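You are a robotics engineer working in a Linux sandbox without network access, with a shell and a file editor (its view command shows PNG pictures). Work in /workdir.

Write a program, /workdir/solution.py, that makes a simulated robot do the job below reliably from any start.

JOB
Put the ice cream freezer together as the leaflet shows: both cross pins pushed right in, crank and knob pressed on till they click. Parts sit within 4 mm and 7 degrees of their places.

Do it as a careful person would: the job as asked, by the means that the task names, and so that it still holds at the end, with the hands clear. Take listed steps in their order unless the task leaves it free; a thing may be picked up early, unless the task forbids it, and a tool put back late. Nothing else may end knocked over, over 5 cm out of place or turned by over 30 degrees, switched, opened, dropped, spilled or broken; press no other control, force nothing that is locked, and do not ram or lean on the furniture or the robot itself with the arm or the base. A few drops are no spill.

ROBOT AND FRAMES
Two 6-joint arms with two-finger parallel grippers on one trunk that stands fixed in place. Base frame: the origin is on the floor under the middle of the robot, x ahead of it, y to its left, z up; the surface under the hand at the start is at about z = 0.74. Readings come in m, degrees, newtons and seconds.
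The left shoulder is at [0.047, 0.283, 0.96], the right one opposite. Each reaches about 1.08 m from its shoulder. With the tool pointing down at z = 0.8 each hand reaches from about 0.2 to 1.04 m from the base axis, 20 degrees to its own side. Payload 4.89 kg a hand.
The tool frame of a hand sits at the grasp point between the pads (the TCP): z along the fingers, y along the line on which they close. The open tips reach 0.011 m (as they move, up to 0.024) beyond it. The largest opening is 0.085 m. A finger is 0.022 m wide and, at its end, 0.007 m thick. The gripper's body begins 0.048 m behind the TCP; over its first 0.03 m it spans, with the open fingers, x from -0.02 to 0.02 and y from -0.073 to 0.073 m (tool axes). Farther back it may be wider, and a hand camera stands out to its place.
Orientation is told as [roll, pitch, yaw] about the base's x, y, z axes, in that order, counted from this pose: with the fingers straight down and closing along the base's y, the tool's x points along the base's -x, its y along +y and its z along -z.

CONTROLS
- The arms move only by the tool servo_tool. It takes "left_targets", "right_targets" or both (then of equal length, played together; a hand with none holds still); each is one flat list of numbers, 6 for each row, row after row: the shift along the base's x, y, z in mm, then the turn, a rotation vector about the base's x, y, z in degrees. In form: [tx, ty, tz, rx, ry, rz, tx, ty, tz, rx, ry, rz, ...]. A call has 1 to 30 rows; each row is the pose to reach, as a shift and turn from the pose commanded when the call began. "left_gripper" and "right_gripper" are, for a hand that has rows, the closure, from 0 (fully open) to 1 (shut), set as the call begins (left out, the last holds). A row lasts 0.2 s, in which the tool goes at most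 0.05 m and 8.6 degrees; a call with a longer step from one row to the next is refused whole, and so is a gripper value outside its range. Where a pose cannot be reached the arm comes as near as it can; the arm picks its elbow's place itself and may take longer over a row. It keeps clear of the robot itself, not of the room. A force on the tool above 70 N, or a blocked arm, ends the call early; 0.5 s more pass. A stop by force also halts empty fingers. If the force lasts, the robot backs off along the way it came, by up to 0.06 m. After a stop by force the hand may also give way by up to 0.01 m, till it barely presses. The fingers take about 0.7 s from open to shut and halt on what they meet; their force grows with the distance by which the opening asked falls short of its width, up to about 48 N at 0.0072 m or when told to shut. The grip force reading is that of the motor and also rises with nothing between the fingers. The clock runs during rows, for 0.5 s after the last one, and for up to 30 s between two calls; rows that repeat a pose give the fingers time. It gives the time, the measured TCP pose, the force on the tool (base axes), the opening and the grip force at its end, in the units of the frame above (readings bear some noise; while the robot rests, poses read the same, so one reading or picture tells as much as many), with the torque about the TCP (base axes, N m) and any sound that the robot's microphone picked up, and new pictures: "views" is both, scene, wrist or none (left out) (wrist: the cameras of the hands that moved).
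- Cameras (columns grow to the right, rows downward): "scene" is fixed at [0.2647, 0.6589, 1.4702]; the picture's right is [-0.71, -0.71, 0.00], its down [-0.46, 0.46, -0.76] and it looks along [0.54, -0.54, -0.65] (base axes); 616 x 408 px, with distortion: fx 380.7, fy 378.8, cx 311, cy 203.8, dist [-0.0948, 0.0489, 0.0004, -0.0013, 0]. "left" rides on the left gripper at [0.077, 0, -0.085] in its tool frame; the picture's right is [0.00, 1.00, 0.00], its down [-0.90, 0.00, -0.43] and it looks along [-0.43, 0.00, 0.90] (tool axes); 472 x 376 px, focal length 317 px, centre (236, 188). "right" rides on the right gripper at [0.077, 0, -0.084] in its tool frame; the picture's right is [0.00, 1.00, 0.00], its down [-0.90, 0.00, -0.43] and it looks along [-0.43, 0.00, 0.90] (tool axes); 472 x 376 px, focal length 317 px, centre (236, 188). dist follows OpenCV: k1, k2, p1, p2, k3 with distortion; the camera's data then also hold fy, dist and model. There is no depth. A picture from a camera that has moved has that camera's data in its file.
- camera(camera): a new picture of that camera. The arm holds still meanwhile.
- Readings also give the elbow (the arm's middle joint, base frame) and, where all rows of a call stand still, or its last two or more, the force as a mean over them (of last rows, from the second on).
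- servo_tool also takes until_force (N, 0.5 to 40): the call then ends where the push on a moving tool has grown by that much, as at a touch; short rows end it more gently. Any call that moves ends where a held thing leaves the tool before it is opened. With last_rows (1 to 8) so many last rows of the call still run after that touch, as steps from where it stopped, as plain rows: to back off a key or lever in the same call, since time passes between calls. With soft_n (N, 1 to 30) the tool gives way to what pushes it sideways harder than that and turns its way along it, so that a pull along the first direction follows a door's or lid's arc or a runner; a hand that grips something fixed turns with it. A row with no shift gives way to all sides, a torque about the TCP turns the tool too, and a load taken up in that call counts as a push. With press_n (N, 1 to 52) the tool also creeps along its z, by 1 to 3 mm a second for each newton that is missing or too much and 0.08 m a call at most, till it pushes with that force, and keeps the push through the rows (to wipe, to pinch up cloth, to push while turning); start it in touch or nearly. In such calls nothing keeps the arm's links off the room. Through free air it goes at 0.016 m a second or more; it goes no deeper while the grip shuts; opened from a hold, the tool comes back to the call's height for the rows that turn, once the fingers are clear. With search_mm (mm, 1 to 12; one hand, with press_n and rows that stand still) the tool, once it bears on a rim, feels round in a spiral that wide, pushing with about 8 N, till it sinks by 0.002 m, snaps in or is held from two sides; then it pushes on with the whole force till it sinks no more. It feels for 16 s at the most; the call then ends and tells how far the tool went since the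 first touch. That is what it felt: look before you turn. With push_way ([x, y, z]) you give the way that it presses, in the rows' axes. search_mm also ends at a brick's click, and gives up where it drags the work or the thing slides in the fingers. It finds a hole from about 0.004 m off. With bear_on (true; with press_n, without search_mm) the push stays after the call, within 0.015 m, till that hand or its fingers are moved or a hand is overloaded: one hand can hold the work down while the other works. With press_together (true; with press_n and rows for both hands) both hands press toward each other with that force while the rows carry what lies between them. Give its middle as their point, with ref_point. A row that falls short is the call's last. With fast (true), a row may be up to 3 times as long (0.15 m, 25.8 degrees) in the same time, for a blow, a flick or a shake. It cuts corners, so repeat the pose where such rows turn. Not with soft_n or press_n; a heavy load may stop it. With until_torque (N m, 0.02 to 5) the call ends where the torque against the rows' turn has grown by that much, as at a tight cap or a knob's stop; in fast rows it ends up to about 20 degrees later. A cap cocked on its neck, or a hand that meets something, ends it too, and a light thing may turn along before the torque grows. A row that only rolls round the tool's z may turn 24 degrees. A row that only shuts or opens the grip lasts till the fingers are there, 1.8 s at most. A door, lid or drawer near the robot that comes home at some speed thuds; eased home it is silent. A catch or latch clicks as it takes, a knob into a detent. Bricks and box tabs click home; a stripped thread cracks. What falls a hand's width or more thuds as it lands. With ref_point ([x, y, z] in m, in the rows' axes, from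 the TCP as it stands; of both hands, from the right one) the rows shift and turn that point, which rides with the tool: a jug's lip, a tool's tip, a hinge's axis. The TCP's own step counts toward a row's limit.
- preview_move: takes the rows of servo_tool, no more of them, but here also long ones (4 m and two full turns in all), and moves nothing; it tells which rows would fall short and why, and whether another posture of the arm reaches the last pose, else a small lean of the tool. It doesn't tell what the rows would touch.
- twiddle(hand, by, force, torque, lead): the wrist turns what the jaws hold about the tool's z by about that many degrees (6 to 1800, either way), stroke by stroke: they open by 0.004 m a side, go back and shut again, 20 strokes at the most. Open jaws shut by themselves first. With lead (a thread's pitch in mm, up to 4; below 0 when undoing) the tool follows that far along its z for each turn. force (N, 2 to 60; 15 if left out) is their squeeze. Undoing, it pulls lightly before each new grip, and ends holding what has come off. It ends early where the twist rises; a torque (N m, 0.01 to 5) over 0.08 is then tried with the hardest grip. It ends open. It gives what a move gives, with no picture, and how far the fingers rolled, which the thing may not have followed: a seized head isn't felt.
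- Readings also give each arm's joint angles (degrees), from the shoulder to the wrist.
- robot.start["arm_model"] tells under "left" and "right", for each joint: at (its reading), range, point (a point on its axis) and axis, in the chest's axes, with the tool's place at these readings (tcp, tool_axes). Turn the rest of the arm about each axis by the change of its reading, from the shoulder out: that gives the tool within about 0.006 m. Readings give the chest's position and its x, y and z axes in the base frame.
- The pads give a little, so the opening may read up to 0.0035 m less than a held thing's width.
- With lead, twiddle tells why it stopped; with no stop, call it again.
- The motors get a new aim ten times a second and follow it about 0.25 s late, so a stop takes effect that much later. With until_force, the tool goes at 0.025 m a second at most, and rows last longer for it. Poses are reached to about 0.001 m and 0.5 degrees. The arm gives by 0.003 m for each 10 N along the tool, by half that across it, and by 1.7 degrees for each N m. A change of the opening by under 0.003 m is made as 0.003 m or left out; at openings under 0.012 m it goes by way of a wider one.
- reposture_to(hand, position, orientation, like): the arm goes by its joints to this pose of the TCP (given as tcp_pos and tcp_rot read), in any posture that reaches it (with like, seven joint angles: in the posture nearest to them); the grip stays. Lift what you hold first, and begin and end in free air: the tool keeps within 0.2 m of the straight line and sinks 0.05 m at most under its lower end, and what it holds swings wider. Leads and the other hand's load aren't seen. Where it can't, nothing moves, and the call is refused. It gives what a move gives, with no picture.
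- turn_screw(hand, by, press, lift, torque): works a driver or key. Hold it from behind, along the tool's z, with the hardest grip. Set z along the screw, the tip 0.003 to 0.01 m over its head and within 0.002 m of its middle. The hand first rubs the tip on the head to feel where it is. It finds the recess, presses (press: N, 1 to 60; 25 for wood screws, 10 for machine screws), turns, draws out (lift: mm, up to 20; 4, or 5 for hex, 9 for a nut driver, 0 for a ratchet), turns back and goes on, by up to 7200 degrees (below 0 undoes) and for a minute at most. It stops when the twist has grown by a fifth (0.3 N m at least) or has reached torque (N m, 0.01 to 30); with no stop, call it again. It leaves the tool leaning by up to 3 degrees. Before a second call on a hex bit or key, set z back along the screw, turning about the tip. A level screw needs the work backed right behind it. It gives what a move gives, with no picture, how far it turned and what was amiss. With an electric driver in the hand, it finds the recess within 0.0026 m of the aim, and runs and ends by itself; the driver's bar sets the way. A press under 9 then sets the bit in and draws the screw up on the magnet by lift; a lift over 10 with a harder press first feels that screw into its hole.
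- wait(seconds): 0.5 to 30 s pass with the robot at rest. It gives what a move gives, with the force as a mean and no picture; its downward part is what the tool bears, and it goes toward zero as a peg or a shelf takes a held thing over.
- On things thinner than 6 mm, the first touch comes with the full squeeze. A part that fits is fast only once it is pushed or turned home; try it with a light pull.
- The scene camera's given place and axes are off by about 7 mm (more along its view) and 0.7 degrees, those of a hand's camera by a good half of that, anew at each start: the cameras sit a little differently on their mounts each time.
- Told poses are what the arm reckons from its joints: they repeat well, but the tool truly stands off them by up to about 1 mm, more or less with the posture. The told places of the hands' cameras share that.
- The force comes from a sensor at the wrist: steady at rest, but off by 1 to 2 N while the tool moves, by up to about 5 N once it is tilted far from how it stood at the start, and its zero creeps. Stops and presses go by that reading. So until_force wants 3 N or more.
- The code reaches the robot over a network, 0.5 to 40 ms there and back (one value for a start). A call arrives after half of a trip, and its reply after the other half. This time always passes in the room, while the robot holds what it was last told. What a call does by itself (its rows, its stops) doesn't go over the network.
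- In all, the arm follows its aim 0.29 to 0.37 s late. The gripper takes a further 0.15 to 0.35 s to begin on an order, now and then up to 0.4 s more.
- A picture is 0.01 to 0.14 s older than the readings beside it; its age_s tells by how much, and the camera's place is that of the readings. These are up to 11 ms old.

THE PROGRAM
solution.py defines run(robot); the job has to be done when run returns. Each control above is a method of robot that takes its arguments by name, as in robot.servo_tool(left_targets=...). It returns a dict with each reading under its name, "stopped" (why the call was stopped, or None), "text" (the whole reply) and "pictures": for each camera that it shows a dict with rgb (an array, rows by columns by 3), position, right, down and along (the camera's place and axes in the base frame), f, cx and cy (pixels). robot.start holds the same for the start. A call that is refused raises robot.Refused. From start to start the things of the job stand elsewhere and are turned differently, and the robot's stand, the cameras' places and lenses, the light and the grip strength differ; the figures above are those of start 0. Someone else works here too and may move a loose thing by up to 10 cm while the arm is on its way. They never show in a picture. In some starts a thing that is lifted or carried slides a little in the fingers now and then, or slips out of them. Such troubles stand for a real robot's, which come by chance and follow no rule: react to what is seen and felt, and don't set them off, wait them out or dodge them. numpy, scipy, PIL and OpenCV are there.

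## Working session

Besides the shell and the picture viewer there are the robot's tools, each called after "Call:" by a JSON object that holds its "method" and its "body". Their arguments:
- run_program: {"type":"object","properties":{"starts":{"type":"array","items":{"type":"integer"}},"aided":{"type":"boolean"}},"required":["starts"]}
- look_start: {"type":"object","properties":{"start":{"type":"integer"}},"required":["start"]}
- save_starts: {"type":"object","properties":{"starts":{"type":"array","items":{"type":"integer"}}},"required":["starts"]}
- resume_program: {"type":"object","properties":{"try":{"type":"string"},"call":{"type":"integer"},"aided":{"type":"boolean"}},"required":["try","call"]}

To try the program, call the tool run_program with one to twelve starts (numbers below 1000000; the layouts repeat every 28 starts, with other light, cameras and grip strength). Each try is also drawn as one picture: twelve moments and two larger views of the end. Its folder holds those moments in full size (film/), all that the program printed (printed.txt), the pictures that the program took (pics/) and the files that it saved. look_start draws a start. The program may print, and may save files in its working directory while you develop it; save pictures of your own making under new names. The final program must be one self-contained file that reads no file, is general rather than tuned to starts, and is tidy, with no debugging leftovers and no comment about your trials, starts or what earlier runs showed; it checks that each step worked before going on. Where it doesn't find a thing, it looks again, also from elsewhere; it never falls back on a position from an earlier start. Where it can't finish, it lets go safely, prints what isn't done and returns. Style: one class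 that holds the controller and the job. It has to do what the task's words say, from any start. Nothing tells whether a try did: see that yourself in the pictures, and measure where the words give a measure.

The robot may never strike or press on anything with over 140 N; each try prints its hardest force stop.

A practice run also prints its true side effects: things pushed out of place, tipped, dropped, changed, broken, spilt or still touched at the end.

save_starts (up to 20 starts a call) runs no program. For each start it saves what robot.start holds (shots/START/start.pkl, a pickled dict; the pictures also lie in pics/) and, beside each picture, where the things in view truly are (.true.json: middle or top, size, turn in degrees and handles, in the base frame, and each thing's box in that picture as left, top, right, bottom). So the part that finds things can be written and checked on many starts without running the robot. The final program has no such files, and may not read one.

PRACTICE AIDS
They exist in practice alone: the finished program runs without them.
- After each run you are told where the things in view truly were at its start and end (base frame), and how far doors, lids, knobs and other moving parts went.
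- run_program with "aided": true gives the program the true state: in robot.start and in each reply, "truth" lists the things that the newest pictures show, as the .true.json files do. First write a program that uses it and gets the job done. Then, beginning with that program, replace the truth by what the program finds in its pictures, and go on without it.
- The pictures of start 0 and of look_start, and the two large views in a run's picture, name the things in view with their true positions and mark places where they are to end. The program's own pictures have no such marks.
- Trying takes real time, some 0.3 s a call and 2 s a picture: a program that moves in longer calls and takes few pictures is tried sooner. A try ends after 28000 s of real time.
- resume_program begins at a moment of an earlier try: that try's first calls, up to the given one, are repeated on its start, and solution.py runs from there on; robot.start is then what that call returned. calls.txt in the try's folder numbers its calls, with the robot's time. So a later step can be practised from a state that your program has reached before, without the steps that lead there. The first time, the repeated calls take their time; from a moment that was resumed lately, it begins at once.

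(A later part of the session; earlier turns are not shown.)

```bash
cd /workdir && cat src/e_job.py
```

```text
# ---------------------------------------------------------------- the job

ORDER = ('can', 'dasher', 'paddle 1', 'paddle 2', 'lid', 'frame', 'pin 1', 'pin 2', 'crank', 'knob')
SURVEY = ((0.60, 0.45, 1.08, 0, 10), (0.58, 0.27, 1.04, -20, 15), (0.60, 0.08, 1.08, 0, 10),
          (0.76, 0.02, 1.05, 70, 0), (0.78, 0.45, 1.05, -75, 0))
SECOND_SURVEY = ((0.70, 0.35, 1.10, 30, 10), (0.75, 0.10, 1.08, -40, 5), (0.55, 0.0, 1.12, 20, 15),
                 (0.80, 0.30, 1.04, 110, 0), (0.65, 0.60, 1.10, -40, 5))
FOUND, SEEN = 0.55, 0.42
BACK, LIFT = 60, 0.03

# How far (mm, degrees) a fit may stray: on the table, in a seat, under closing fingers, pushed or sagging in them.
LOOSE = np.array([10, 10, 0.2, 0.2, 0.2, 10])
SEATED = np.array([1, 1, 0.2, 0.1, 0.1, 3])
GRIPPED = np.array([1.5, 0.2, 0.2, 0.3, 0.3, 3])
SLID = np.array([1, 0.3, 4, 1, 1, 2])
SAGGED = np.array([0.2, 0.2, 4, 0.3, 1, 0.5])

# For each part, in mm out of its seat: where it hovers, is aimed, is steered to and is far enough in to let go.
FITTINGS = {'can': (150, 60, -2, 4), 'dasher': (145, 122, -2, 4), 'paddle': (135, 87, 48, 62), 'lid': (108, 86, -2, 4),
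            'frame': (72, 50, -2, 4), 'pin': (50, 42, -2, 3), 'crank': (48, 25, -1, 8), 'knob': (52, 30, -1, 8)}
GOES_ON = {'dasher': 'can', 'paddle': 'dasher', 'lid': 'dasher', 'frame': 'dasher', 'crank': 'frame', 'knob': 'crank'}
TURNS_FREELY, CLICKS = ('dasher', 'crank'), ('crank', 'knob')


def grid(x, y, step):
    return np.array(list(product(np.arange(*x, step), np.arange(*y, step))))


class FreezerAssembly:
    """The controller and the job.

    A step that goes wrong raises RuntimeError and is tried afresh; LookupError ends the job.
    """

    def __init__(self, robot):
        self.robot = robot
        self.reading = robot.start
        self.lens = {hand: inverse(told_pose(robot.start, hand)) @ camera_pose(robot.start['pictures'][hand])
                     for hand in SIDE}
        self.mounting = {hand: np.eye(4) for hand in SIDE}
        self.hand = 'right'
        self.aim = self.tool
        self.load = self.in_hand = self.grasp = self.origin = None
        self.things = {}
        self.table = None
        self.chance = np.random.default_rng(0)
        self.setbacks = 0
        self.clicked = False

    # ---- moving

    @property
    def tool(self):
        return told_pose(self.reading, self.hand)

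    @property
    def opening(self):
        return float(np.clip(self.reading[self.hand + '_width'], 0, MAX_OPENING))

    def listen(self, reply):
        self.clicked |= 'snap' in reply.get('heard', '')
        return reply

    def play(self, poses, opening=None, **options):
        """Runs the poses as rows. Returns whether a touch that was asked for ended them."""
        while poses:
            rows = [difference(T, self.aim) for T in poses[:30]]
            count = next((k for k, row in enumerate(rows) if np.linalg.norm(row[3:]) > 160), len(rows))
            call = {self.hand + '_targets': np.ravel(rows[:count]).tolist(), **options}
            if opening is not None:
                call[self.hand + '_gripper'] = float(np.clip(1 - opening / MAX_OPENING, 0, 1))
            self.reading = self.listen(self.robot.servo_tool(**call))
            stop = self.reading['stopped'] or ''
            error = difference(self.tool, poses[count - 1])
            if any('out of reach' in key for key in self.reading) and np.linalg.norm(error[:3]) > 3:
                stop += ' the arm fell short'
            astray = stop or {'soft_n', 'press_n'} & set(options) or (gap(self.tool, poses[count - 1]) > (1.5, 1)).any()
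            self.aim = stepped(poses[count - 1], error if astray else 0.2 * error)
            if self.load:
                self.load.pose = self.tool @ self.in_hand
            if 'as was asked' in stop:
                return True
            if 'left the tool' in stop and self.load:
                self.check_hold()
            elif stop and 'left the tool' not in stop:
                raise RuntimeError(stop.strip())
            poses, opening = line(self.aim, poses[-1]) if stop else poses[count:], None
        return False

    def go(self, *targets, step=0.02, **options):
        stops = [self.aim, *targets]
        return self.play([T for a, b in zip(stops, stops[1:]) for T in line(a, b, step)] + stops[-1:], **options)

    def set_fingers(self, opening):
        self.play([self.aim] * 4, opening)

    def others(self, *these):
        return [thing for thing in self.things.values() if all(thing is not this for this in these) and not thing.lost]

    @staticmethod
    def cloud(things):
        return np.vstack([np.zeros((0, 3))] + [apply(thing.pose, thing.shape.cloud) for thing in things])

    def route(self, target, opening):
        """The lowest clear way to the target: the poses up and across, and those of the way down."""
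        start, hand = self.aim, self.hand
        cloud = self.cloud(self.others(self.load))
        pivot = apply(self.in_hand, self.load.shape.middle) if self.load else np.zeros(3)
        step = 0.045 if not self.load else 0.015 if self.load.name == 'tub' else 0.03
        if self.load:
            tree, load = cKDTree(cloud), apply(self.in_hand, thinned(self.load.shape.cloud, 1500))

        def room(T):
            nearest = min(hand_clearance(T, opening, cloud), arm_clearance(hand, T, cloud), headroom(T, opening))
            if self.load:
                points = apply(T, load)
                nearest = min(nearest, points[:, 2].min() - TABLE, tree.query(points, distance_upper_bound=ROOMY)[0].min())
            return nearest

        def margin(T):
            if np.linalg.norm((T - start)[:3, 3]) < 0.025 and ends[0][1] < 0.001:
                return -1
            return min(0.015, *(np.clip(least, 0.0005, 0.005) + 0.2 * np.linalg.norm((T - end)[:2, 3]) for end, least in ends))

        def clear(*stops):
            return all(room(T) >= margin(T) for a, b in zip(stops, stops[1:]) for T in line(a, b, 0.02))

        def climb(end, height):
            """Stops from an end up to the height: straight, or first drawing aside from what overhangs it."""
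            for size, angle in [(0, 0), *product((0.015, 0.04), range(0, 360, 45))]:
                foot = shifted(end, size * np.array([cos(angle), sin(angle), 0.5]))
                stops = [end, foot, within_reach(hand, shifted(foot, UP * max(0, height - apply(foot, pivot)[2])))]
                if (size == 0 or np.isfinite(strain(hand, foot))) and clear(*stops):
                    return stops
            return None

        def swept(stops):
            legs = [sweep(hand, a, b, pivot, step) for a, b in zip(stops, stops[1:]) if gap(a, b).max() > 0.1]
            if not all(legs):
                return None
            poses = sum(legs, stops[:1])
            return [T for a, b in zip(poses, poses[1:]) for T in line(a, b, 0.048, 8.2)]

        ends = [(T, 0.7 * room(T) - 0.001) for T in (start, target)]
        far = np.linalg.norm((target - start)[:2, 3]) > 0.06
        lowest = max(apply(start, pivot)[2], apply(target, pivot)[2], TABLE + 0.24 if far and not self.load else 0)
        for rise, detour in product((0, 0.02, 0.04, 0.07, 0.1, 0.14, 0.2), (False, True)):
            up, down = climb(start, lowest + rise), climb(target, lowest + rise)
            if up is None or down is None or (detour and self.load and rise < 0.1):
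                continue
            middle = [within_reach(hand, tool_pose((up[-1] + down[-1])[:3, 3] / 2))] * detour
            across, down = swept(up + middle + down[-1:]), swept(down[::-1])
            if across is not None and down is not None and clear(start, *across):
                return across, down
        raise RuntimeError('no clear way there')

    def travel(self, target, opening=None):
        """Goes to the target on a clear way, feeling for anything unforeseen on the way down."""
        across, down = self.route(target, max(self.opening, opening or 0))
        top = across[-1] if across else self.aim
        if top[2, 3] < target[2, 3] + 0.01 or target[2, 3] > TABLE + 0.3:
            across, down = across + down + [target], []
        self.play(across, opening)
        if self.play(down, opening, until_force=12):
            self.go(top)
            self.review([self.look()])
            raise RuntimeError('something was in the way')

    def park(self):
        self.travel(tool_pose((0.42, 0.6 * SIDE[self.hand], 1.12)), MAX_OPENING)

    def use(self, hand):
        if hand != self.hand:
            self.park()
            self.hand = hand
            self.aim = self.tool

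    # ---- looking

    def look(self):
        picture = self.listen(self.robot.camera(camera=self.hand))['pictures'][self.hand]
        view = make_view(picture, self.hand, camera_pose(picture) @ inverse(self.lens[self.hand]), self.opening)
        mount(view, self.mounting[self.hand])
        return view

    def survey(self, stations):
        views = []
        for hand in sorted(SIDE, key=lambda name: name != self.hand):
            self.use(hand)
            for x, y, z, yaw, tilt in stations:
                self.travel(tool_pose((x, y * SIDE[hand], z), yaw * SIDE[hand], tilt), MAX_OPENING)
                views.append(self.look())
        return views

    def viewpoints(self, point, distance, count):
        """Poses of the working hand from which its camera sees the point, from different sides."""
        cloud, options = self.cloud(self.others()), []
        for yaw, tilt, away in product(range(-150, 151, 25), (-15, 0, 15, 30), (distance, 0.8 * distance)):
            tool = tool_pose((0, 0, 0), yaw, tilt)
            eye = np.array([0.077, 0, -0.085])
            tool = shifted(tool, point - apply(tool, eye + away * np.array([-sin(29), 0, cos(29)])))
            cost = strain(self.hand, tool) + 2 * (away < distance)
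            if np.isfinite(cost):
                options.append((cost, yaw, tool, apply(tool, eye)))
        chosen, yaws = [], []
        for blocked, (_, yaw, tool, eye) in product((False, True), sorted(options, key=lambda o: o[0])):
            if len(chosen) == count or any(abs(yaw - other) < 60 for other in yaws):
                continue
            screens = [thing for thing in self.others() if thing.kind in ('tub', 'can', 'leaflet')]
            if blocked or not any(hidden(thing.shape, *apply(inverse(thing.pose), [eye, point])[:, None])[0]
                                  for thing in screens):
                if min(hand_clearance(tool, MAX_OPENING, cloud), arm_clearance(self.hand, tool, cloud)) > 0.02:
                    chosen.append(tool)
                    yaws.append(yaw)
        return chosen

    def look_at(self, point, distance, count):
        if not self.viewpoints(point, distance, 1):
            self.use('left' if self.hand == 'right' else 'right')
        views = []
        for tool in self.viewpoints(point, distance, count):
            self.travel(tool, MAX_OPENING)
            views.append(self.look())
        return views

    def map_table(self, views):
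        """Finds the table top: points on it, each with its distance from the edge."""
        cells = grid((0.3, 1.4), (-1, 1), 0.005)
        votes = 0
        for view in views:
            spots = pixel(view, project(view, np.c_[cells, np.full(len(cells), TABLE)]))
            votes = votes + view.free[spots] * (view.colours[-1][spots] - 0.45)
        mask = (votes > 0).reshape(-1, len(np.unique(cells[:, 1]))).astype(np.uint8)
        mask = cv2.morphologyEx(mask, cv2.MORPH_OPEN, np.ones((7, 7), np.uint8))
        outlines = cv2.findContours(mask, cv2.RETR_EXTERNAL, cv2.CHAIN_APPROX_SIMPLE)[0]
        if not outlines:
            raise LookupError('the table is not in sight')
        hull = cv2.convexHull(np.vstack([o for o in outlines if len(outlines) == 1 or cv2.contourArea(o) > 400]))
        mask = cv2.fillConvexPoly(np.zeros_like(mask), hull, 1)
        inset = cv2.distanceTransform(mask, cv2.DIST_L2, 5).ravel() * 0.005
        self.table = SimpleNamespace(spots=cells[inset > 0], inset=inset[inset > 0])

    def add(self, name, T, carrier=None):
        """Notes a thing; carrier names what it stands in, if that is not the table."""
        kind = name.split()[0]
        self.things[name] = SimpleNamespace(name=name, kind=kind, shape=shape_of(kind), pose=T, carrier=carrier,
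                                            fitted=False, lost=False)

    def recalibrate(self, views, reaches):
        parts = [thing for thing in self.things.values() if thing.kind not in ('leaflet', 'paddle')]
        for hand in SIDE:
            own = [view for view in views if view.hand == hand]
            self.mounting[hand] = calibrate(own, parts, self.mounting[hand], reaches)
            for view in own:
                mount(view, self.mounting[hand])
        for thing in parts:
            self.relocate(thing, fit(thing.shape, thing.pose, views, self.others(thing)))

    def open_spots(self, kind):
        """Where on the table such a thing can be: the leaflet well in from the edge, the parts not behind it."""
        spots = self.table.spots
        if kind == 'leaflet':
            return spots[self.table.inset > 0.05]
        if 'leaflet' in self.things:
            x, y, _ = apply(inverse(self.things['leaflet'].pose), np.c_[spots, np.full(len(spots), TABLE)]).T
            spots = spots[(abs(x) > 0.22) | (y < 0)]
        return spots

    def discover(self, names, views, least):
        for name in names:
            if name in self.things:
                continue
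            kind = name.split()[0]
            rests = shape_of(kind).rests[:None if kind in CLICKS else 1]
            score, T = search(shape_of(kind), rests, self.open_spots(kind), views, self.others())
            if score > least:
                self.add(name, T)
            if score > least and name == 'holder':
                self.add('paddle 1', T @ mm(0, -28, 14), name)
                self.add('paddle 2', T @ mm(0, 28, 14), name)

    def take_stock(self):
        """Calibrates the cameras and finds the table and all that is on it."""
        rounds = ((('tub', 'leaflet'), 0.4), (('frame', 'can'), 0.5), (('lid', 'holder', 'dasher'), 0.5),
                  (('crank', 'pin 1', 'pin 2', 'knob'), FOUND))
        names = [name for group, _ in rounds for name in group]
        self.use('left')
        views = self.survey(SURVEY)
        for hand in SIDE:
            self.mounting[hand] = rough_mounting([view for view in views if view.hand == hand])
        self.recalibrate(views, (6, 4))
        self.map_table(views)
        for group, least in rounds:
            self.discover(group, views, least)
            self.recalibrate(views, (6, 4, 2.5))
        if any(name not in self.things for name in names):
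            second = self.survey(SECOND_SURVEY)
            self.discover(names, second, FOUND)
            views += second
            self.discover(names, views, 0.4)
            self.recalibrate(views, (4, 2.5))
        missing = [name for name in names if name not in self.things]
        if missing:
            raise LookupError('not found: ' + ', '.join(missing))
        self.find_label(views)

    def find_label(self, views):
        """Turns the tub's model so that its -y side is the labelled one."""
        tub = self.things['tub']
        patch = np.array([[r * cos(a), r * sin(a), z] for a in range(-106, -73, 4)
                          for z in range(52, 82, 4) for r in [78.5 + z * 0.0843]]) / 1000
        votes = 0.0
        for view, (side, sign) in product(views, ((np.eye(4), 1), (turn(z=180), -1))):
            points = apply(tub.pose @ side, patch)
            facing = unit(view.camera[:3, 3] - points.mean(0)) @ -(tub.pose @ side)[:3, 1]
            seen = unobstructed(view, points, self.others(tub)) & (facing > 0.3)
            votes += sign * facing * (seen * (0.6 - view.colours[OAK][pixel(view, project(view, points))])).mean()
        if votes < 0:
            tub.pose = tub.pose @ turn(z=180)
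        self.note('label', votes)

    def riders(self, thing):
        """What stands in or on a thing, and on that in turn."""
        return [rider for other in self.things.values() if other.carrier == thing.name
                for rider in [other] + self.riders(other)]

    def relocate(self, thing, T):
        """Notes a thing's new pose; what it carries goes along."""
        for rider in self.riders(thing):
            rider.pose = T @ inverse(thing.pose) @ rider.pose
        thing.pose, thing.lost = T, False

    def track(self, thing, views, reaches=(9, 5, 2.5)):
        """Refines a thing's pose. Returns whether the pictures show it about there."""
        shape, others = thing.shape, self.others(thing)
        if thing.fitted:
            T, spread = fit(shape, thing.pose, views, others, SEATED, reaches=reaches[1:]), SEATED
        else:
            prior = levelled(shape, thing.pose, TABLE + 0.014 * bool(thing.carrier))
            T, spread = fit(shape, thing.pose, views, others, LOOSE, reaches=reaches, prior=prior), LOOSE
        if thing.kind in TURNS_FREELY and (thing.fitted or shape.period == 180):
            trials = [((T @ turn(z=angle))[:3, :3], apply(T, [shape.anchor])) for angle in range(-90, 90, 6)]
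            T = better_match(shape, T, trials, views, others, spread)
        if thing.kind == 'tub' and (gap(T, thing.pose) > (3, 2)).any():
            places = apply(T, shape.anchor) + grid((-0.009, 0.01), (-0.009, 0.01), 0.003) @ np.eye(2, 3)
            trials = [((T @ turn(z=angle))[:3, :3], places) for angle in range(-34, 35, 2)]
            T = better_match(shape, T, trials, views, others, spread)
        score, amount = agreement(shape, T, views, others)
        self.note('track', thing.name, score, amount, difference(T, thing.pose))
        if amount < 0.1 or score < SEEN:
            return False
        self.relocate(thing, T)
        return True

    def seek(self, thing, views, radius, least=FOUND):
        """Searches the pictures for a thing near where it last was, lying any way on the table."""
        spots = self.open_spots(thing.kind)
        spots = spots[np.linalg.norm(spots - apply(thing.pose, thing.shape.anchor)[:2], axis=1) < radius]
        riders = self.riders(thing)
        score, T = search(thing.shape, thing.shape.rests, spots, views, self.others(thing, *riders))
        self.note('seek', thing.name, score, T)
        if score < (0.6 * least if riders else least):
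            return False
        if thing.shape.period == 180 and T[:3, 0] @ thing.pose[:3, 0] < 0:
            T = T @ turn(z=180)
        self.relocate(thing, T)
        thing.carrier, thing.fitted = None, False
        return not riders or self.track(thing, views)

    def follow(self, thing, views):
        """Like track, for a thing that may have been pushed some way."""
        return (self.track(thing, views) or self.track(thing, views, (20, 14, 9, 5, 2.5))
                or self.seek(thing, views, 0.14))

    def review(self, views, *excepted):
        """Follows loose things that the pictures show to have been moved. Returns whether there were any."""
        moved = False
        for thing in self.others(self.load, self.things['leaflet'], *excepted):
            if not thing.carrier:
                score, amount = agreement(thing.shape, thing.pose, views, self.others(thing))
                if score < 0.35 and amount > (0.15 if thing.kind == 'tub' else 0.5):
                    before = thing.pose
                    thing.lost = not self.follow(thing, views)
                    moved |= thing.lost or gap(thing.pose, before)[0] > 8
        return moved

    def locate(self, thing):
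        """Finds a thing that is not where it was, first nearby, then anywhere on the table."""
        thing.lost = True
        views = self.look_at(np.r_[apply(thing.pose, thing.shape.middle)[:2], TABLE + 0.02], 0.38, 2)
        self.review(views, thing)
        if self.seek(thing, views, 0.25) or not thing.fitted and self.track(thing, views):
            return
        for stations, least in ((SURVEY, FOUND), (SECOND_SURVEY, 0.48)):
            views = self.survey(stations)
            self.review(views, thing)
            if self.seek(thing, views, 2, least):
                return
        raise LookupError(f'the {thing.name} is nowhere in sight')
```

```bash
cd /workdir && cat src/a_head.py src/f_job.py
```

```text
"""Assembles the ice cream freezer with two arms and their hand cameras.

Parts are found by matching models of them to the pictures. Every grasp is
chosen so that the part can also be set in its place with it; a part that lies
badly for that is first set down another way. Poses are 4 x 4 matrices in
metres, the models' dimensions are in millimetres and angles are in degrees.
"""
from contextlib import suppress
from functools import lru_cache
from itertools import product
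from types import SimpleNamespace

import cv2
import numpy as np
from scipy.spatial import cKDTree
from scipy.spatial.transform import Rotation

TABLE = 0.74
UP = np.array([0.0, 0.0, 1.0])
SIDE = {'left': 1, 'right': -1}
MAX_OPENING = 0.0853


# ---------------------------------------------------------------- poses

def unit(v):
    return np.asarray(v, float) / np.linalg.norm(v, axis=-1, keepdims=True)


def sin(angle):
    return np.sin(np.radians(angle))


def cos(angle):
    return np.cos(np.radians(angle))


def pose(position=(0, 0, 0), rotation=np.eye(3)):
    T = np.eye(4)
    T[:3, :3], T[:3, 3] = rotation, position
    return T


def turn(x=0.0, y=0.0, z=0.0):
    """The pose turned by this rotation vector."""
    return pose(rotation=cv2.Rodrigues(np.radians(np.array([x, y, z], float)))[0])


def mm(x=0.0, y=0.0, z=0.0):
    return pose(np.array([x, y, z]) / 1000)


def inverse(T):
    return pose(-T[:3, 3] @ T[:3, :3], T[:3, :3].T)


def apply(T, points):
    return np.asarray(points) @ T[:3, :3].T + T[:3, 3]


def shifted(T, shift):
    return pose(T[:3, 3] + shift, T[:3, :3])


def difference(T, origin):
    """Shift (mm) and rotation vector, in base axes, that lead from origin to T."""
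    spin = Rotation.from_matrix(T[:3, :3] @ origin[:3, :3].T).as_rotvec(degrees=True)
    return np.r_[(T[:3, 3] - origin[:3, 3]) * 1000, spin]


def stepped(T, step):
    """The converse of difference."""
    return pose(T[:3, 3] + step[:3] / 1000, turn(*step[3:])[:3, :3] @ T[:3, :3])


def gap(T, other):
    """Distance (mm) and angle between two poses."""
    return np.linalg.norm(difference(T, other).reshape(2, 3), axis=1)


DOWN = pose(rotation=np.diag([-1.0, 1.0, -1.0]))


def told_pose(reading, hand):
    rotation = Rotation.from_euler('xyz', reading[hand + '_tcp_rot'], degrees=True)
    return pose(reading[hand + '_tcp_pos'], rotation.as_matrix()) @ DOWN


def tool_pose(position, yaw=0.0, tilt=0.0):
    """Fingers down, swung forward by tilt, then turned by yaw."""
    return pose(position) @ turn(z=yaw) @ turn(y=-tilt) @ DOWN


    def note(self, *args):
        pass

    # ---- planning

    def seat(self, thing):
        """The pose in which a part belongs, and the direction in which it comes out."""
        tub, can, dasher, frame, crank = (self.things[name].pose for name in ('tub', 'can', 'dasher', 'frame', 'crank'))
        side = -1 if thing.name.endswith('1') else 1
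        shaft = apply(dasher, [0, 0, 0.18])

        def on_axis(point, height):
            return pose((*point[:2], tub[2, 3] + height / 1000), tub[:3, :3])

        if thing.kind == 'pin':
            return tub @ mm(88.2 * side, -20.5, 166.3) @ turn(x=-90), -tub[:3, 1]
        return {'can': tub @ mm(z=14), 'dasher': on_axis(can[:3, 3], 18), 'paddle': dasher @ mm(23.2 * side, 0, 5),
                'lid': on_axis((shaft + can[:3, 3]) / 2, 122), 'frame': on_axis((shaft + tub[:3, 3]) / 2, 158),
                'crank': on_axis((shaft + frame[:3, 3]) / 2, 182.5), 'knob': crank @ mm(66, 0, 9)}[thing.kind], UP

    @staticmethod
    def twins(thing):
        """The turns that leave a part looking the same."""
        turns = [turn(z=angle) for angle in range(0, 360, thing.shape.period or 15)]
        return turns + [T @ mm(z=100) @ turn(x=180) for T in turns if thing.kind == 'paddle']

    def stands(self, thing, keep_clear=(), hand=None):
        """Ways to set a thing down on free spots of the table, each with a cost."""
        shape = thing.shape
        spots, inset = self.table.spots[::3], self.table.inset[::3]
        reach = min(shape.radius, 0.108) if thing.kind == 'tub' else shape.radius
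        cloud = self.cloud(self.others(thing) + list(keep_clear))
        room = cKDTree(cloud[:, :2]).query(spots)[0] - reach
        tall = cKDTree(cloud[cloud[:, 2] > TABLE + 0.06, :2]).query(spots)[0] - reach
        costs = (4 * np.linalg.norm(spots - thing.pose[:2, 3], axis=1) + 8 * abs(spots[:, 0] - 0.73) + 2 * abs(spots[:, 1])
                 + 1.5 * ramp(room, 0.05, 0.01) + 2 * ramp(tall, 0.12, 0.02) + ramp(inset - reach, 0.06, 0.01))
        if hand:
            costs += 10 * ramp(np.linalg.norm(spots - [0.06, 0.42 * SIDE[hand]], axis=1), 0.75, 0.95)
        costs[(room < 0.012) | (inset < min(reach, 0.085) + 0.015)] = np.inf
        stands = []
        for _ in range(8):
            best = costs.argmin()
            if np.isinf(costs[best]):
                break
            for rest, yaw in product(self.rests_for(thing), range(0, 360, 30)):
                T = turn(z=yaw) @ rest
                stands.append((shifted(T, np.r_[spots[best] - apply(T, shape.middle)[:2], TABLE]), costs[best]))
            costs[np.linalg.norm(spots - spots[best], axis=1) < 0.09] = np.inf
        return stands

    def rests_for(self, thing):
        """The ways in which a thing may be set down: as it lies now, or the right way up."""
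        now = max(thing.shape.rests, key=lambda rest: rest[2, :3] @ thing.pose[2, :3])
        rests = [now, thing.shape.rests[1 if thing.kind == 'knob' else 0]]
        if thing.kind == 'can' and now[2, 2] < -0.5:
            rests.append(thing.shape.rests[1])
        if thing.kind == 'paddle':
            return thing.shape.rests[:1]
        return rests[1:] if rests[0] is rests[1] else rests

    def crowding(self, thing, T, hand, grasp, way, cloud):
        """A cost for how near the hand comes to other things when it takes or leaves the part there."""
        tool = T @ grasp.pose
        if way is None:
            poses = [(tool @ mm(z=-back), grasp.opening) for back in np.linspace(0, BACK, 4)]
            poses.append((shifted(tool, UP * LIFT), grasp.width))
        else:
            free, _, short, _ = np.maximum(0, FITTINGS[thing.kind])
            poses = [(shifted(tool, way * short / 1000) @ mm(z=-back), self.release_opening(grasp))
                     for back in np.linspace(0, BACK, 5)]
            poses += [(shifted(tool, way * out / 1000), grasp.width) for out in np.linspace(short, free, 5)]
        need, least = 0.003 if way is None else 0.001, ROOMY
        for place, opening in poses:
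            least = min(least, hand_clearance(place, opening, cloud))
            if least < need:
                return np.inf
        if min(arm_clearance(hand, poses[k][0], cloud) for k in (0, 3)) < 0.005:
            return np.inf
        return 3 * ramp(least, 0.012, need) ** 2

    @staticmethod
    def release_opening(grasp):
        return min(MAX_OPENING, grasp.width + (0.004 if grasp.width == 0.014 else 0.008))

    def plan(self, thing, goals, way=None, stands=(), limit=np.inf):
        """The cheapest way to one of the goals, setting the part down on stands between if need be.

        Goals and stands are (pose, cost). Returns the first move: hand, grasp, target and whether that is a goal.
        """
        grasps, hands = grasps_of(thing.kind), list(SIDE)
        states = [thing.pose] + [T for T, _ in (*goals, *stands)]
        ends, stops = slice(1, 1 + len(goals)), slice(1 + len(goals), None)
        ways = [None] + [way] * len(goals) + [None] * len(stands)
        tools = np.array(states)[:, None] @ np.array([grasp.pose for grasp in grasps])
        widths = np.array([grasp.width for grasp in grasps])
        costs = np.full((len(states), len(hands), len(grasps)), np.inf)
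        for s, width in product(range(len(states)), np.unique(widths)):
            usable = np.flatnonzero((widths == width) & (tools[s, :, 2, 2] < -0.3))
            usable = usable[headroom(tools[s, usable], width) > 0.001]
            here, out = tools[s, usable], tools[s, usable]
            out[:, :3, 3] += UP * LIFT if ways[s] is None else way * FITTINGS[thing.kind][0] / 1000
            for h, hand in enumerate(hands):
                costs[s, h, usable] = np.max([strain(hand, T) for T in (here, out, here @ mm(z=-BACK))], 0)
        costs[0] += [grasp.cost for grasp in grasps] + self.chance.uniform(0, 0.5 * self.setbacks, costs[0].shape)
        costs[0, hands.index(self.hand)] -= 0.3
        costs[stops] += [grasp.cost / 2 for grasp in grasps]
        costs[ends] += np.reshape([cost for _, cost in goals], (-1, 1, 1))
        costs[ends, :, [way is not None and not grasp.final for grasp in grasps]] = np.inf
        costs = costs.reshape(len(states), -1)
        prints = tools[..., :3, :].reshape(len(states), len(grasps), 12) @ np.sqrt(np.arange(2, 14)) + widths
        prints = np.hstack([prints + 10 * h for h in range(len(hands))]) + [[20 * (w is None)] for w in ways]
        tolls = np.array([4 + cost for _, cost in stands])
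        unchecked = np.isfinite(costs)
        clouds = [self.cloud(self.others(thing))] * len(states)
        if thing.kind == 'paddle' and way is not None:
            clouds[ends] = [self.cloud(self.others(thing, self.things['dasher']))] * len(goals)
        while True:
            levels = [(costs[ends].min(0), costs[ends].argmin(0) + 1, None)]
            for _ in range(3 if len(stands) else 0):
                onward = costs[stops] + levels[-1][0]
                via = costs[stops] + (onward.min(1) + tolls)[:, None]
                levels.append((via.min(0), via.argmin(0) + stops.start, onward.argmin(1)))
            totals = costs[0] + np.array([level[0] for level in levels])
            depth, choice = np.unravel_index(totals.argmin(), totals.shape)
            if not totals[depth, choice] < limit:
                return None
            steps, state = [], 0
            for _, targets, onward in levels[depth::-1]:
                steps += [(state, choice), (targets[choice], choice)]
                state = targets[choice]
                choice = None if onward is None else onward[state - stops.start]
            if not any(unchecked[step] for step in steps):
                h, g = divmod(steps[0][1], len(grasps))
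                self.note('plan', thing.name, depth, totals.min(), hands[h], tools[0, g], tools[steps[1][0], g])
                return SimpleNamespace(hand=hands[h], grasp=grasps[g], target=states[steps[1][0]], last=depth == 0)
            for state, choice in steps:
                h, g = divmod(choice, len(grasps))
                if not suits(grasps[g], thing.shape):
                    costs[:, g::len(grasps)] = np.inf
                elif unchecked[state, choice]:
                    same = abs(prints - prints[state, choice]) < 1e-7
                    costs[same] += self.crowding(thing, states[state], hands[h], grasps[g], ways[state], clouds[state])
                    unchecked[same] = False

    def next_move(self, thing, goals, way=None):
        return self.plan(thing, goals, way, limit=6) or self.plan(thing, goals, way, self.stands(thing))

    def poke(self, thing, spot, way, shift=np.zeros(3)):
        """The hand and pose with which the shut fingertips bear on a spot of a thing, against the way."""
        cloud, options = self.cloud(self.others(thing)), []
        for hand, yaw, tilt in product(SIDE, range(-180, 180, 15), range(-45, 46, 15)):
            tool = tool_pose(spot, yaw, tilt)
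            edge = -11 * np.sign(np.round(tool[:3, 0] @ way, 3))
            tool = tool @ mm(-edge, 0, -1000 * fingertip(0))
            poses = [tool, shifted(tool, way * 0.02), shifted(tool, UP * 0.03), shifted(tool, shift)]
            cost = strain(hand, np.array(poses)).max() + (hand != self.hand) + 10 * abs(tool[:3, 1] @ way)
            options.append((cost, len(options), hand, poses))
        for cost, _, hand, poses in sorted(options):
            if np.isfinite(cost) and all(min(hand_clearance(T, 0, cloud), arm_clearance(hand, T, cloud),
                                             headroom(T, 0)) > 0.002 for T in poses):
                return hand, poses[0]
        raise RuntimeError(f'the fingers cannot get at the {thing.name}')

    def work_site(self):
        """Where the tub should stand, label toward the robot, and what is in the way there."""
        tub = self.things['tub']
        places = np.vstack([grid((0.70, 0.83), (-0.16, 0.161), 0.01), tub.pose[:2, 3]])
        costs = ((places[:, 0] - 0.735) / 0.04) ** 2 + (places[:, 1] / 0.07) ** 2
        costs[self.table.inset[cKDTree(self.table.spots).query(places)[1]] < 0.1] = np.inf
        gaps = {}
        for thing in self.others(tub):
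            tree = cKDTree(self.cloud([thing])[:, :2])
            gaps[thing.name] = room = np.min([tree.query(places + [0, y])[0] - r
                                              for y, r in ((0, 0.09), (0.088, 0.026), (-0.088, 0.026))], 0)
            fixed = thing.kind in ('leaflet', 'holder', 'paddle')
            costs += np.where(room < 0.025, 1000 if fixed else 3, 2.5 * ramp(room, 0.09, 0.025))
        stays = tub.pose[1, 0] < -cos(12) and costs[-1] < costs.min() + 1 and min(g[-1] for g in gaps.values()) >= 0.025
        best = -1 if stays else costs[:-1].argmin()
        site = tub.pose if stays else pose((*places[best], TABLE)) @ turn(z=-90)
        return site, [self.things[name] for name, room in gaps.items() if room[best] < 0.025]
```

Call:
{"method": "run_program", "body": {"starts": [50,51,52,53,54,55,56,57,58], "aided": true}}

```text
start 50: the program ran to its end; ended at 511 s after 202 calls; force stops 0; side effects: none; picture: runs/029_start50/film.png
truly, at the start (base frame, m): ice cream freezer tub middle [0.789, -0.019, 0.828], turned -161.0 degrees; cream can middle [0.678, 0.177, 0.798], turned -156.0 degrees; freezer dasher middle [1.005, 0.143, 0.831], turned 59.0 degrees; beech paddle middle [0.828, 0.308, 0.804], turned -62.0 degrees; beech paddle middle [0.877, 0.334, 0.804], turned -62.0 degrees; can lid middle [1.052, 0.266, 0.756], turned 84.0 degrees; crank frame middle [0.895, -0.392, 0.752], turned 4.0 degrees; cross pin middle [0.773, -0.286, 0.748], turned -170.0 degrees; cross pin middle [0.78, -0.207, 0.748], turned 163.0 degrees; freezer crank middle [0.875, -0.217, 0.756], turned -125.0 degrees; crank knob middle [0.7, -0.232, 0.753], turned 102.0 degrees; paddle holder middle [0.853, 0.321, 0.758], turned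 -62.0 degrees
truly, at the end (base frame, m): ice cream freezer tub middle [0.75, 0.02, 0.828], turned -90.0 degrees; cream can middle [0.749, 0.02, 0.812], turned -112.0 degrees; freezer dasher middle [1.129, 0.07, 0.761], turned 59.0 degrees; beech paddle middle [0.828, 0.308, 0.804], turned -62.0 degrees; beech paddle middle [0.877, 0.334, 0.804], turned -62.0 degrees; can lid middle [1.052, 0.266, 0.756], turned 84.0 degrees; crank frame middle [0.895, -0.392, 0.752], turned 4.0 degrees; cross pin middle [0.773, -0.286, 0.748], turned -170.0 degrees; cross pin middle [0.78, -0.207, 0.748], turned 163.0 degrees; freezer crank middle [0.875, -0.217, 0.756], turned -125.0 degrees; crank knob middle [0.7, -0.232, 0.753], turned 102.0 degrees
Trying again: the dasher slipped out
Stopped (too many attempts). Not done: dasher, paddle 1, paddle 2, lid, frame, pin 1, pin 2, crank, knob.
calls 202 pics 47 t 511 cpu 109 MB 243

start 51: the program ran to its end; ended at 711 s after 375 calls; force stops 0; side effects: none; picture: runs/029_start51/film.png
truly, at the start (base frame, m): ice cream freezer tub middle [0.843, -0.027, 0.828], turned -85.0 degrees; cream can middle [0.74, 0.176, 0.798], turned -176.0 degrees; freezer dasher middle [0.904, 0.15, 0.831], turned -117.0 degrees; beech paddle middle [0.813, 0.288, 0.804], turned -87.0 degrees; beech paddle middle [0.869, 0.292, 0.804], turned -87.0 degrees; can lid middle [0.678, 0.336, 0.756], turned 160.0 degrees; crank frame middle [0.92, -0.266, 0.752], turned -89.0 degrees; cross pin middle [0.7, -0.024, 0.748], turned 168.0 degrees; cross pin middle [0.75, -0.24, 0.748], turned -13.0 degrees; freezer crank middle [0.821, -0.267, 0.752], turned 97.0 degrees; crank knob middle [0.741, -0.403, 0.753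], turned 72.0 degrees
truly, at the end (base frame, m): ice cream freezer tub middle [0.72, -0.019, 0.828], turned -90.0 degrees; cream can middle [0.72, -0.018, 0.812], turned -165.0 degrees; can lid middle [0.721, -0.018, 0.878], turned 128.0 degrees; crank frame middle [0.72, -0.018, 0.91], turned -90.0 degrees; cross pin middle [0.708, -0.107, 0.906], turned -91.0 degrees; cross pin middle [0.708, 0.069, 0.906], turned 156.0 degrees; freezer crank middle [0.721, -0.05, 0.939], turned -89.0 degrees; crank knob middle [0.721, -0.084, 0.954], turned -165.0 degrees
Trying again: the pin 1 slipped out
Trying again: the crank slipped out
The freezer is put together.
calls 375 pics 132 t 711 cpu 83 MB 243

start 52: the program ran to its end; ended at 646 s after 357 calls; force stops 0; side effects: none; picture: runs/029_start52/film.png
truly, at the start (base frame, m): ice cream freezer tub middle [0.826, 0.037, 0.828], turned -89.0 degrees; cream can middle [0.778, 0.226, 0.798], turned 15.0 degrees; freezer dasher middle [0.959, 0.238, 0.831], turned 83.0 degrees; beech paddle middle [0.833, 0.357, 0.804], turned -65.0 degrees; beech paddle middle [0.884, 0.381, 0.804], turned -65.0 degrees; can lid middle [0.722, 0.402, 0.756], turned -176.0 degrees; crank frame middle [0.93, -0.261, 0.752], turned 110.0 degrees; cross pin middle [0.647, -0.137, 0.748], turned 163.0 degrees; cross pin middle [0.701, -0.256, 0.748], turned -70.0 degrees; freezer crank middle [0.777, -0.156, 0.752], turned 176.0 degrees; crank knob middle [0.777, -0.422, 0.753], turned 42.0 degrees
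truly, at the end (base frame, m): ice cream freezer tub middle [0.752, 0.052, 0.828], turned -91.0 degrees; cream can middle [0.752, 0.053, 0.812], turned -63.0 degrees; can lid middle [0.752, 0.053, 0.878], turned 149.0 degrees; crank frame middle [0.752, 0.052, 0.91], turned -91.0 degrees; cross pin middle [0.741, 0.14, 0.906], turned -91.0 degrees; cross pin middle [0.738, -0.035, 0.906], turned -91.0 degrees; freezer crank middle [0.752, 0.021, 0.939], turned -91.0 degrees; crank knob middle [0.751, -0.013, 0.954], turned -39.0 degrees
The freezer is put together.
calls 357 pics 126 t 646 cpu 76 MB 243

start 53: the program ran to its end; ended at 911 s after 477 calls; force stops 0; side effects: none; picture: runs/029_start53/film.png
truly, at the start (base frame, m): ice cream freezer tub middle [0.8, -0.062, 0.828], turned -94.0 degrees; cream can middle [1.053, 0.131, 0.798], turned -22.0 degrees; freezer dasher middle [0.771, 0.108, 0.831], turned -159.0 degrees; beech paddle middle [0.879, 0.256, 0.804], turned -89.0 degrees; beech paddle middle [0.935, 0.257, 0.804], turned -89.0 degrees; can lid middle [0.701, 0.311, 0.756], turned -61.0 degrees; crank frame middle [0.873, -0.503, 0.752], turned 75.0 degrees; cross pin middle [0.694, -0.231, 0.748], turned 96.0 degrees; cross pin middle [0.692, -0.295, 0.748], turned -15.0 degrees; freezer crank middle [0.789, -0.268, 0.752], turned -132.0 degrees; crank knob middle [0.755, -0.351, 0.753], turned -9.0 degrees
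truly, at the end (base frame, m): ice cream freezer tub middle [0.73, 0.002, 0.828], turned -90.0 degrees; cream can middle [0.731, 0.003, 0.812], turned -52.0 degrees; can lid middle [0.73, 0.002, 0.878], turned -90.0 degrees; crank frame middle [0.731, 0.002, 0.91], turned -90.0 degrees; cross pin middle [0.718, -0.086, 0.906], turned -90.0 degrees; cross pin middle [0.719, 0.09, 0.906], turned 176.0 degrees; freezer crank middle [0.731, -0.03, 0.939], turned -89.0 degrees; crank knob middle [0.732, -0.064, 0.954], turned -22.0 degrees
Trying again: the pin 1 slipped out
Trying again: the pin 2 slipped out
Trying again: the crank slipped out
The freezer is put together.
calls 477 pics 167 t 911 cpu 88 MB 244

start 54: the program ran to its end; ended at 700 s after 373 calls; force stops 0; side effects: none; picture: runs/029_start54/film.png
truly, at the start (base frame, m): ice cream freezer tub middle [0.859, -0.023, 0.828], turned -101.0 degrees; cream can middle [0.681, 0.026, 0.798], turned 31.0 degrees; freezer dasher middle [0.952, 0.159, 0.831], turned 90.0 degrees; beech paddle middle [0.888, 0.282, 0.804], turned -81.0 degrees; beech paddle middle [0.943, 0.291, 0.804], turned -81.0 degrees; can lid middle [0.788, 0.337, 0.756], turned 11.0 degrees; crank frame middle [0.926, -0.338, 0.752], turned -84.0 degrees; cross pin middle [0.631, -0.117, 0.748], turned 142.0 degrees; cross pin middle [0.786, -0.272, 0.748], turned -102.0 degrees; freezer crank middle [0.778, -0.367, 0.752], turned -45.0 degrees; crank knob middle [0.684, -0.254, 0.753], turned -61.0 degrees
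truly, at the end (base frame, m): ice cream freezer tub middle [0.753, 0.048, 0.828], turned -88.0 degrees; cream can middle [0.754, 0.049, 0.812], turned 65.0 degrees; can lid middle [0.754, 0.049, 0.878], turned -43.0 degrees; crank frame middle [0.753, 0.048, 0.91], turned 92.0 degrees; cross pin middle [0.737, 0.136, 0.906], turned -87.0 degrees; cross pin middle [0.744, -0.04, 0.906], turned -90.0 degrees; freezer crank middle [0.755, 0.016, 0.939], turned -88.0 degrees; crank knob middle [0.756, -0.018, 0.954], turned -39.0 degrees
Trying again: the lid slipped out
Trying again: the crank slipped out
The freezer is put together.
calls 373 pics 129 t 700 cpu 75 MB 243

start 55: the program ran to its end; ended at 664 s after 348 calls; force stops 0; side effects: none; picture: runs/029_start55/film.png
truly, at the start (base frame, m): ice cream freezer tub middle [0.835, -0.032, 0.828], turned -91.0 degrees; cream can middle [0.672, 0.026, 0.798], turned -152.0 degrees; freezer dasher middle [0.812, 0.216, 0.831], turned 136.0 degrees; beech paddle middle [0.866, 0.361, 0.804], turned -88.0 degrees; beech paddle middle [0.922, 0.363, 0.804], turned -88.0 degrees; can lid middle [0.688, 0.279, 0.756], turned 55.0 degrees; crank frame middle [0.823, -0.392, 0.752], turned -82.0 degrees; cross pin middle [0.682, -0.191, 0.748], turned 78.0 degrees; cross pin middle [0.725, -0.282, 0.748], turned -133.0 degrees; freezer crank middle [0.889, -0.206, 0.752], turned -173.0 degrees; crank knob middle [0.651, -0.344, 0.753], turned 118.0 degrees
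truly, at the end (base frame, m): ice cream freezer tub middle [0.72, 0.009, 0.828], turned -91.0 degrees; cream can middle [0.721, 0.01, 0.812], turned 179.0 degrees; can lid middle [0.721, 0.01, 0.878], turned 21.0 degrees; crank frame middle [0.721, 0.009, 0.91], turned 89.0 degrees; cross pin middle [0.71, 0.097, 0.906], turned -90.0 degrees; cross pin middle [0.708, -0.079, 0.906], turned -91.0 degrees; freezer crank middle [0.721, -0.023, 0.939], turned -90.0 degrees; crank knob middle [0.722, -0.057, 0.954], turned -168.0 degrees
Trying again: the fingers missed the frame
The freezer is put together.
calls 348 pics 119 t 664 cpu 73 MB 243

start 56: the program ran to its end; ended at 1104 s after 538 calls; force stops 0; side effects: none; picture: runs/029_start56/film.png
truly, at the start (base frame, m): ice cream freezer tub middle [1.026, 0.148, 0.828], turned 56.0 degrees; cream can middle [0.715, 0.322, 0.798], turned -132.0 degrees; freezer dasher middle [0.758, 0.118, 0.831], turned -166.0 degrees; beech paddle middle [0.909, 0.378, 0.804], turned -80.0 degrees; beech paddle middle [0.965, 0.388, 0.804], turned -80.0 degrees; can lid middle [0.67, 0.475, 0.756], turned 10.0 degrees; crank frame middle [0.923, -0.14, 0.752], turned -99.0 degrees; cross pin middle [0.688, -0.102, 0.748], turned -168.0 degrees; cross pin middle [0.811, -0.056, 0.748], turned 111.0 degrees; freezer crank middle [0.845, -0.241, 0.752], turned 97.0 degrees; crank knob middle [0.779, -0.315, 0.753], turned 3.0 degrees
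truly, at the end (base frame, m): ice cream freezer tub middle [0.73, 0.081, 0.828], turned -90.0 degrees; cream can middle [0.731, 0.081, 0.812], turned 178.0 degrees; can lid middle [0.73, 0.082, 0.878], turned -31.0 degrees; crank frame middle [0.73, 0.081, 0.91], turned -90.0 degrees; cross pin middle [0.718, -0.006, 0.906], turned -91.0 degrees; cross pin middle [0.719, 0.169, 0.906], turned -89.0 degrees; freezer crank middle [0.73, 0.05, 0.939], turned -90.0 degrees; crank knob middle [0.73, 0.016, 0.954], turned -35.0 degrees
Trying again: the dasher slipped out
Trying again: the fingers missed the pin 2
Trying again: the crank slipped out
Trying again: the crank slipped out
Trying again: the crank slipped out
The freezer is put together.
calls 538 pics 192 t 1104 cpu 108 MB 377

start 57: the program ran to its end; ended at 771 s after 417 calls; force stops 0; side effects: none; picture: runs/029_start57/film.png
truly, at the start (base frame, m): ice cream freezer tub middle [0.774, 0.009, 0.828], turned 12.0 degrees; cream can middle [0.862, 0.207, 0.798], turned 177.0 degrees; freezer dasher middle [0.964, 0.137, 0.831], turned 101.0 degrees; beech paddle middle [0.813, 0.362, 0.804], turned -59.0 degrees; beech paddle middle [0.861, 0.39, 0.804], turned -59.0 degrees; can lid middle [0.681, 0.336, 0.756], turned -36.0 degrees; crank frame middle [0.884, -0.317, 0.752], turned -102.0 degrees; cross pin middle [0.663, -0.154, 0.748], turned 80.0 degrees; cross pin middle [0.697, -0.223, 0.748], turned 127.0 degrees; freezer crank middle [0.775, -0.163, 0.752], turned -109.0 degrees; crank knob middle [0.742, -0.388, 0.753], turned -130.0 degrees
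truly, at the end (base frame, m): ice cream freezer tub middle [0.709, 0.051, 0.828], turned -90.0 degrees; cream can middle [0.709, 0.051, 0.812], turned 124.0 degrees; can lid middle [0.71, 0.051, 0.878], turned -75.0 degrees; crank frame middle [0.71, 0.05, 0.91], turned -90.0 degrees; cross pin middle [0.697, -0.037, 0.906], turned -175.0 degrees; cross pin middle [0.696, 0.139, 0.906], turned -90.0 degrees; freezer crank middle [0.71, 0.019, 0.939], turned -89.0 degrees; crank knob middle [0.711, -0.015, 0.954], turned -156.0 degrees
Trying again: the pin 2 slipped out
Trying again: the crank slipped out
The freezer is put together.
calls 417 pics 147 t 771 cpu 83 MB 243

start 58: the program ran to its end; ended at 274 s after 119 calls; force stops 0; side effects: none; picture: runs/029_start58/film.png
truly, at the start (base frame, m): ice cream freezer tub middle [0.781, -0.045, 0.828], turned 5.0 degrees; cream can middle [0.694, 0.138, 0.798], turned -18.0 degrees; freezer dasher middle [0.994, 0.055, 0.831], turned -3.0 degrees; beech paddle middle [0.83, 0.33, 0.804], turned -84.0 degrees; beech paddle middle [0.886, 0.336, 0.804], turned -84.0 degrees; can lid middle [0.719, 0.355, 0.756], turned 112.0 degrees; crank frame middle [0.851, -0.392, 0.752], turned 7.0 degrees; cross pin middle [0.745, -0.177, 0.748], turned -64.0 degrees; cross pin middle [0.644, -0.2, 0.748], turned 61.0 degrees; freezer crank middle [0.866, -0.274, 0.756], turned -109.0 degrees; crank knob middle [0.667, -0.333, 0.753], turned 172.0 degrees; paddle holder middle [0.858, 0.333, 0.758], turned -84.0 degrees
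truly, at the end (base frame, m): ice cream freezer tub middle [0.731, 0.04, 0.828], turned -90.0 degrees; cream can middle [0.805, 0.447, 0.798], turned 21.0 degrees; freezer dasher middle [0.994, 0.055, 0.831], turned -3.0 degrees; beech paddle middle [0.83, 0.33, 0.804], turned -84.0 degrees; beech paddle middle [0.886, 0.336, 0.804], turned -84.0 degrees; can lid middle [0.719, 0.355, 0.756], turned 112.0 degrees; crank frame middle [0.851, -0.392, 0.752], turned 7.0 degrees; cross pin middle [0.745, -0.177, 0.748], turned -64.0 degrees; cross pin middle [0.644, -0.2, 0.748], turned 61.0 degrees; freezer crank middle [0.866, -0.274, 0.756], turned -109.0 degrees; crank knob middle [0.667, -0.333, 0.753], turned 172.0 degrees
Stopped (the can is nowhere in sight). Not done: can, dasher, paddle 1, paddle 2, lid, frame, pin 1, pin 2, crank, knob.
calls 119 pics 47 t 274 cpu 71 MB 314
```

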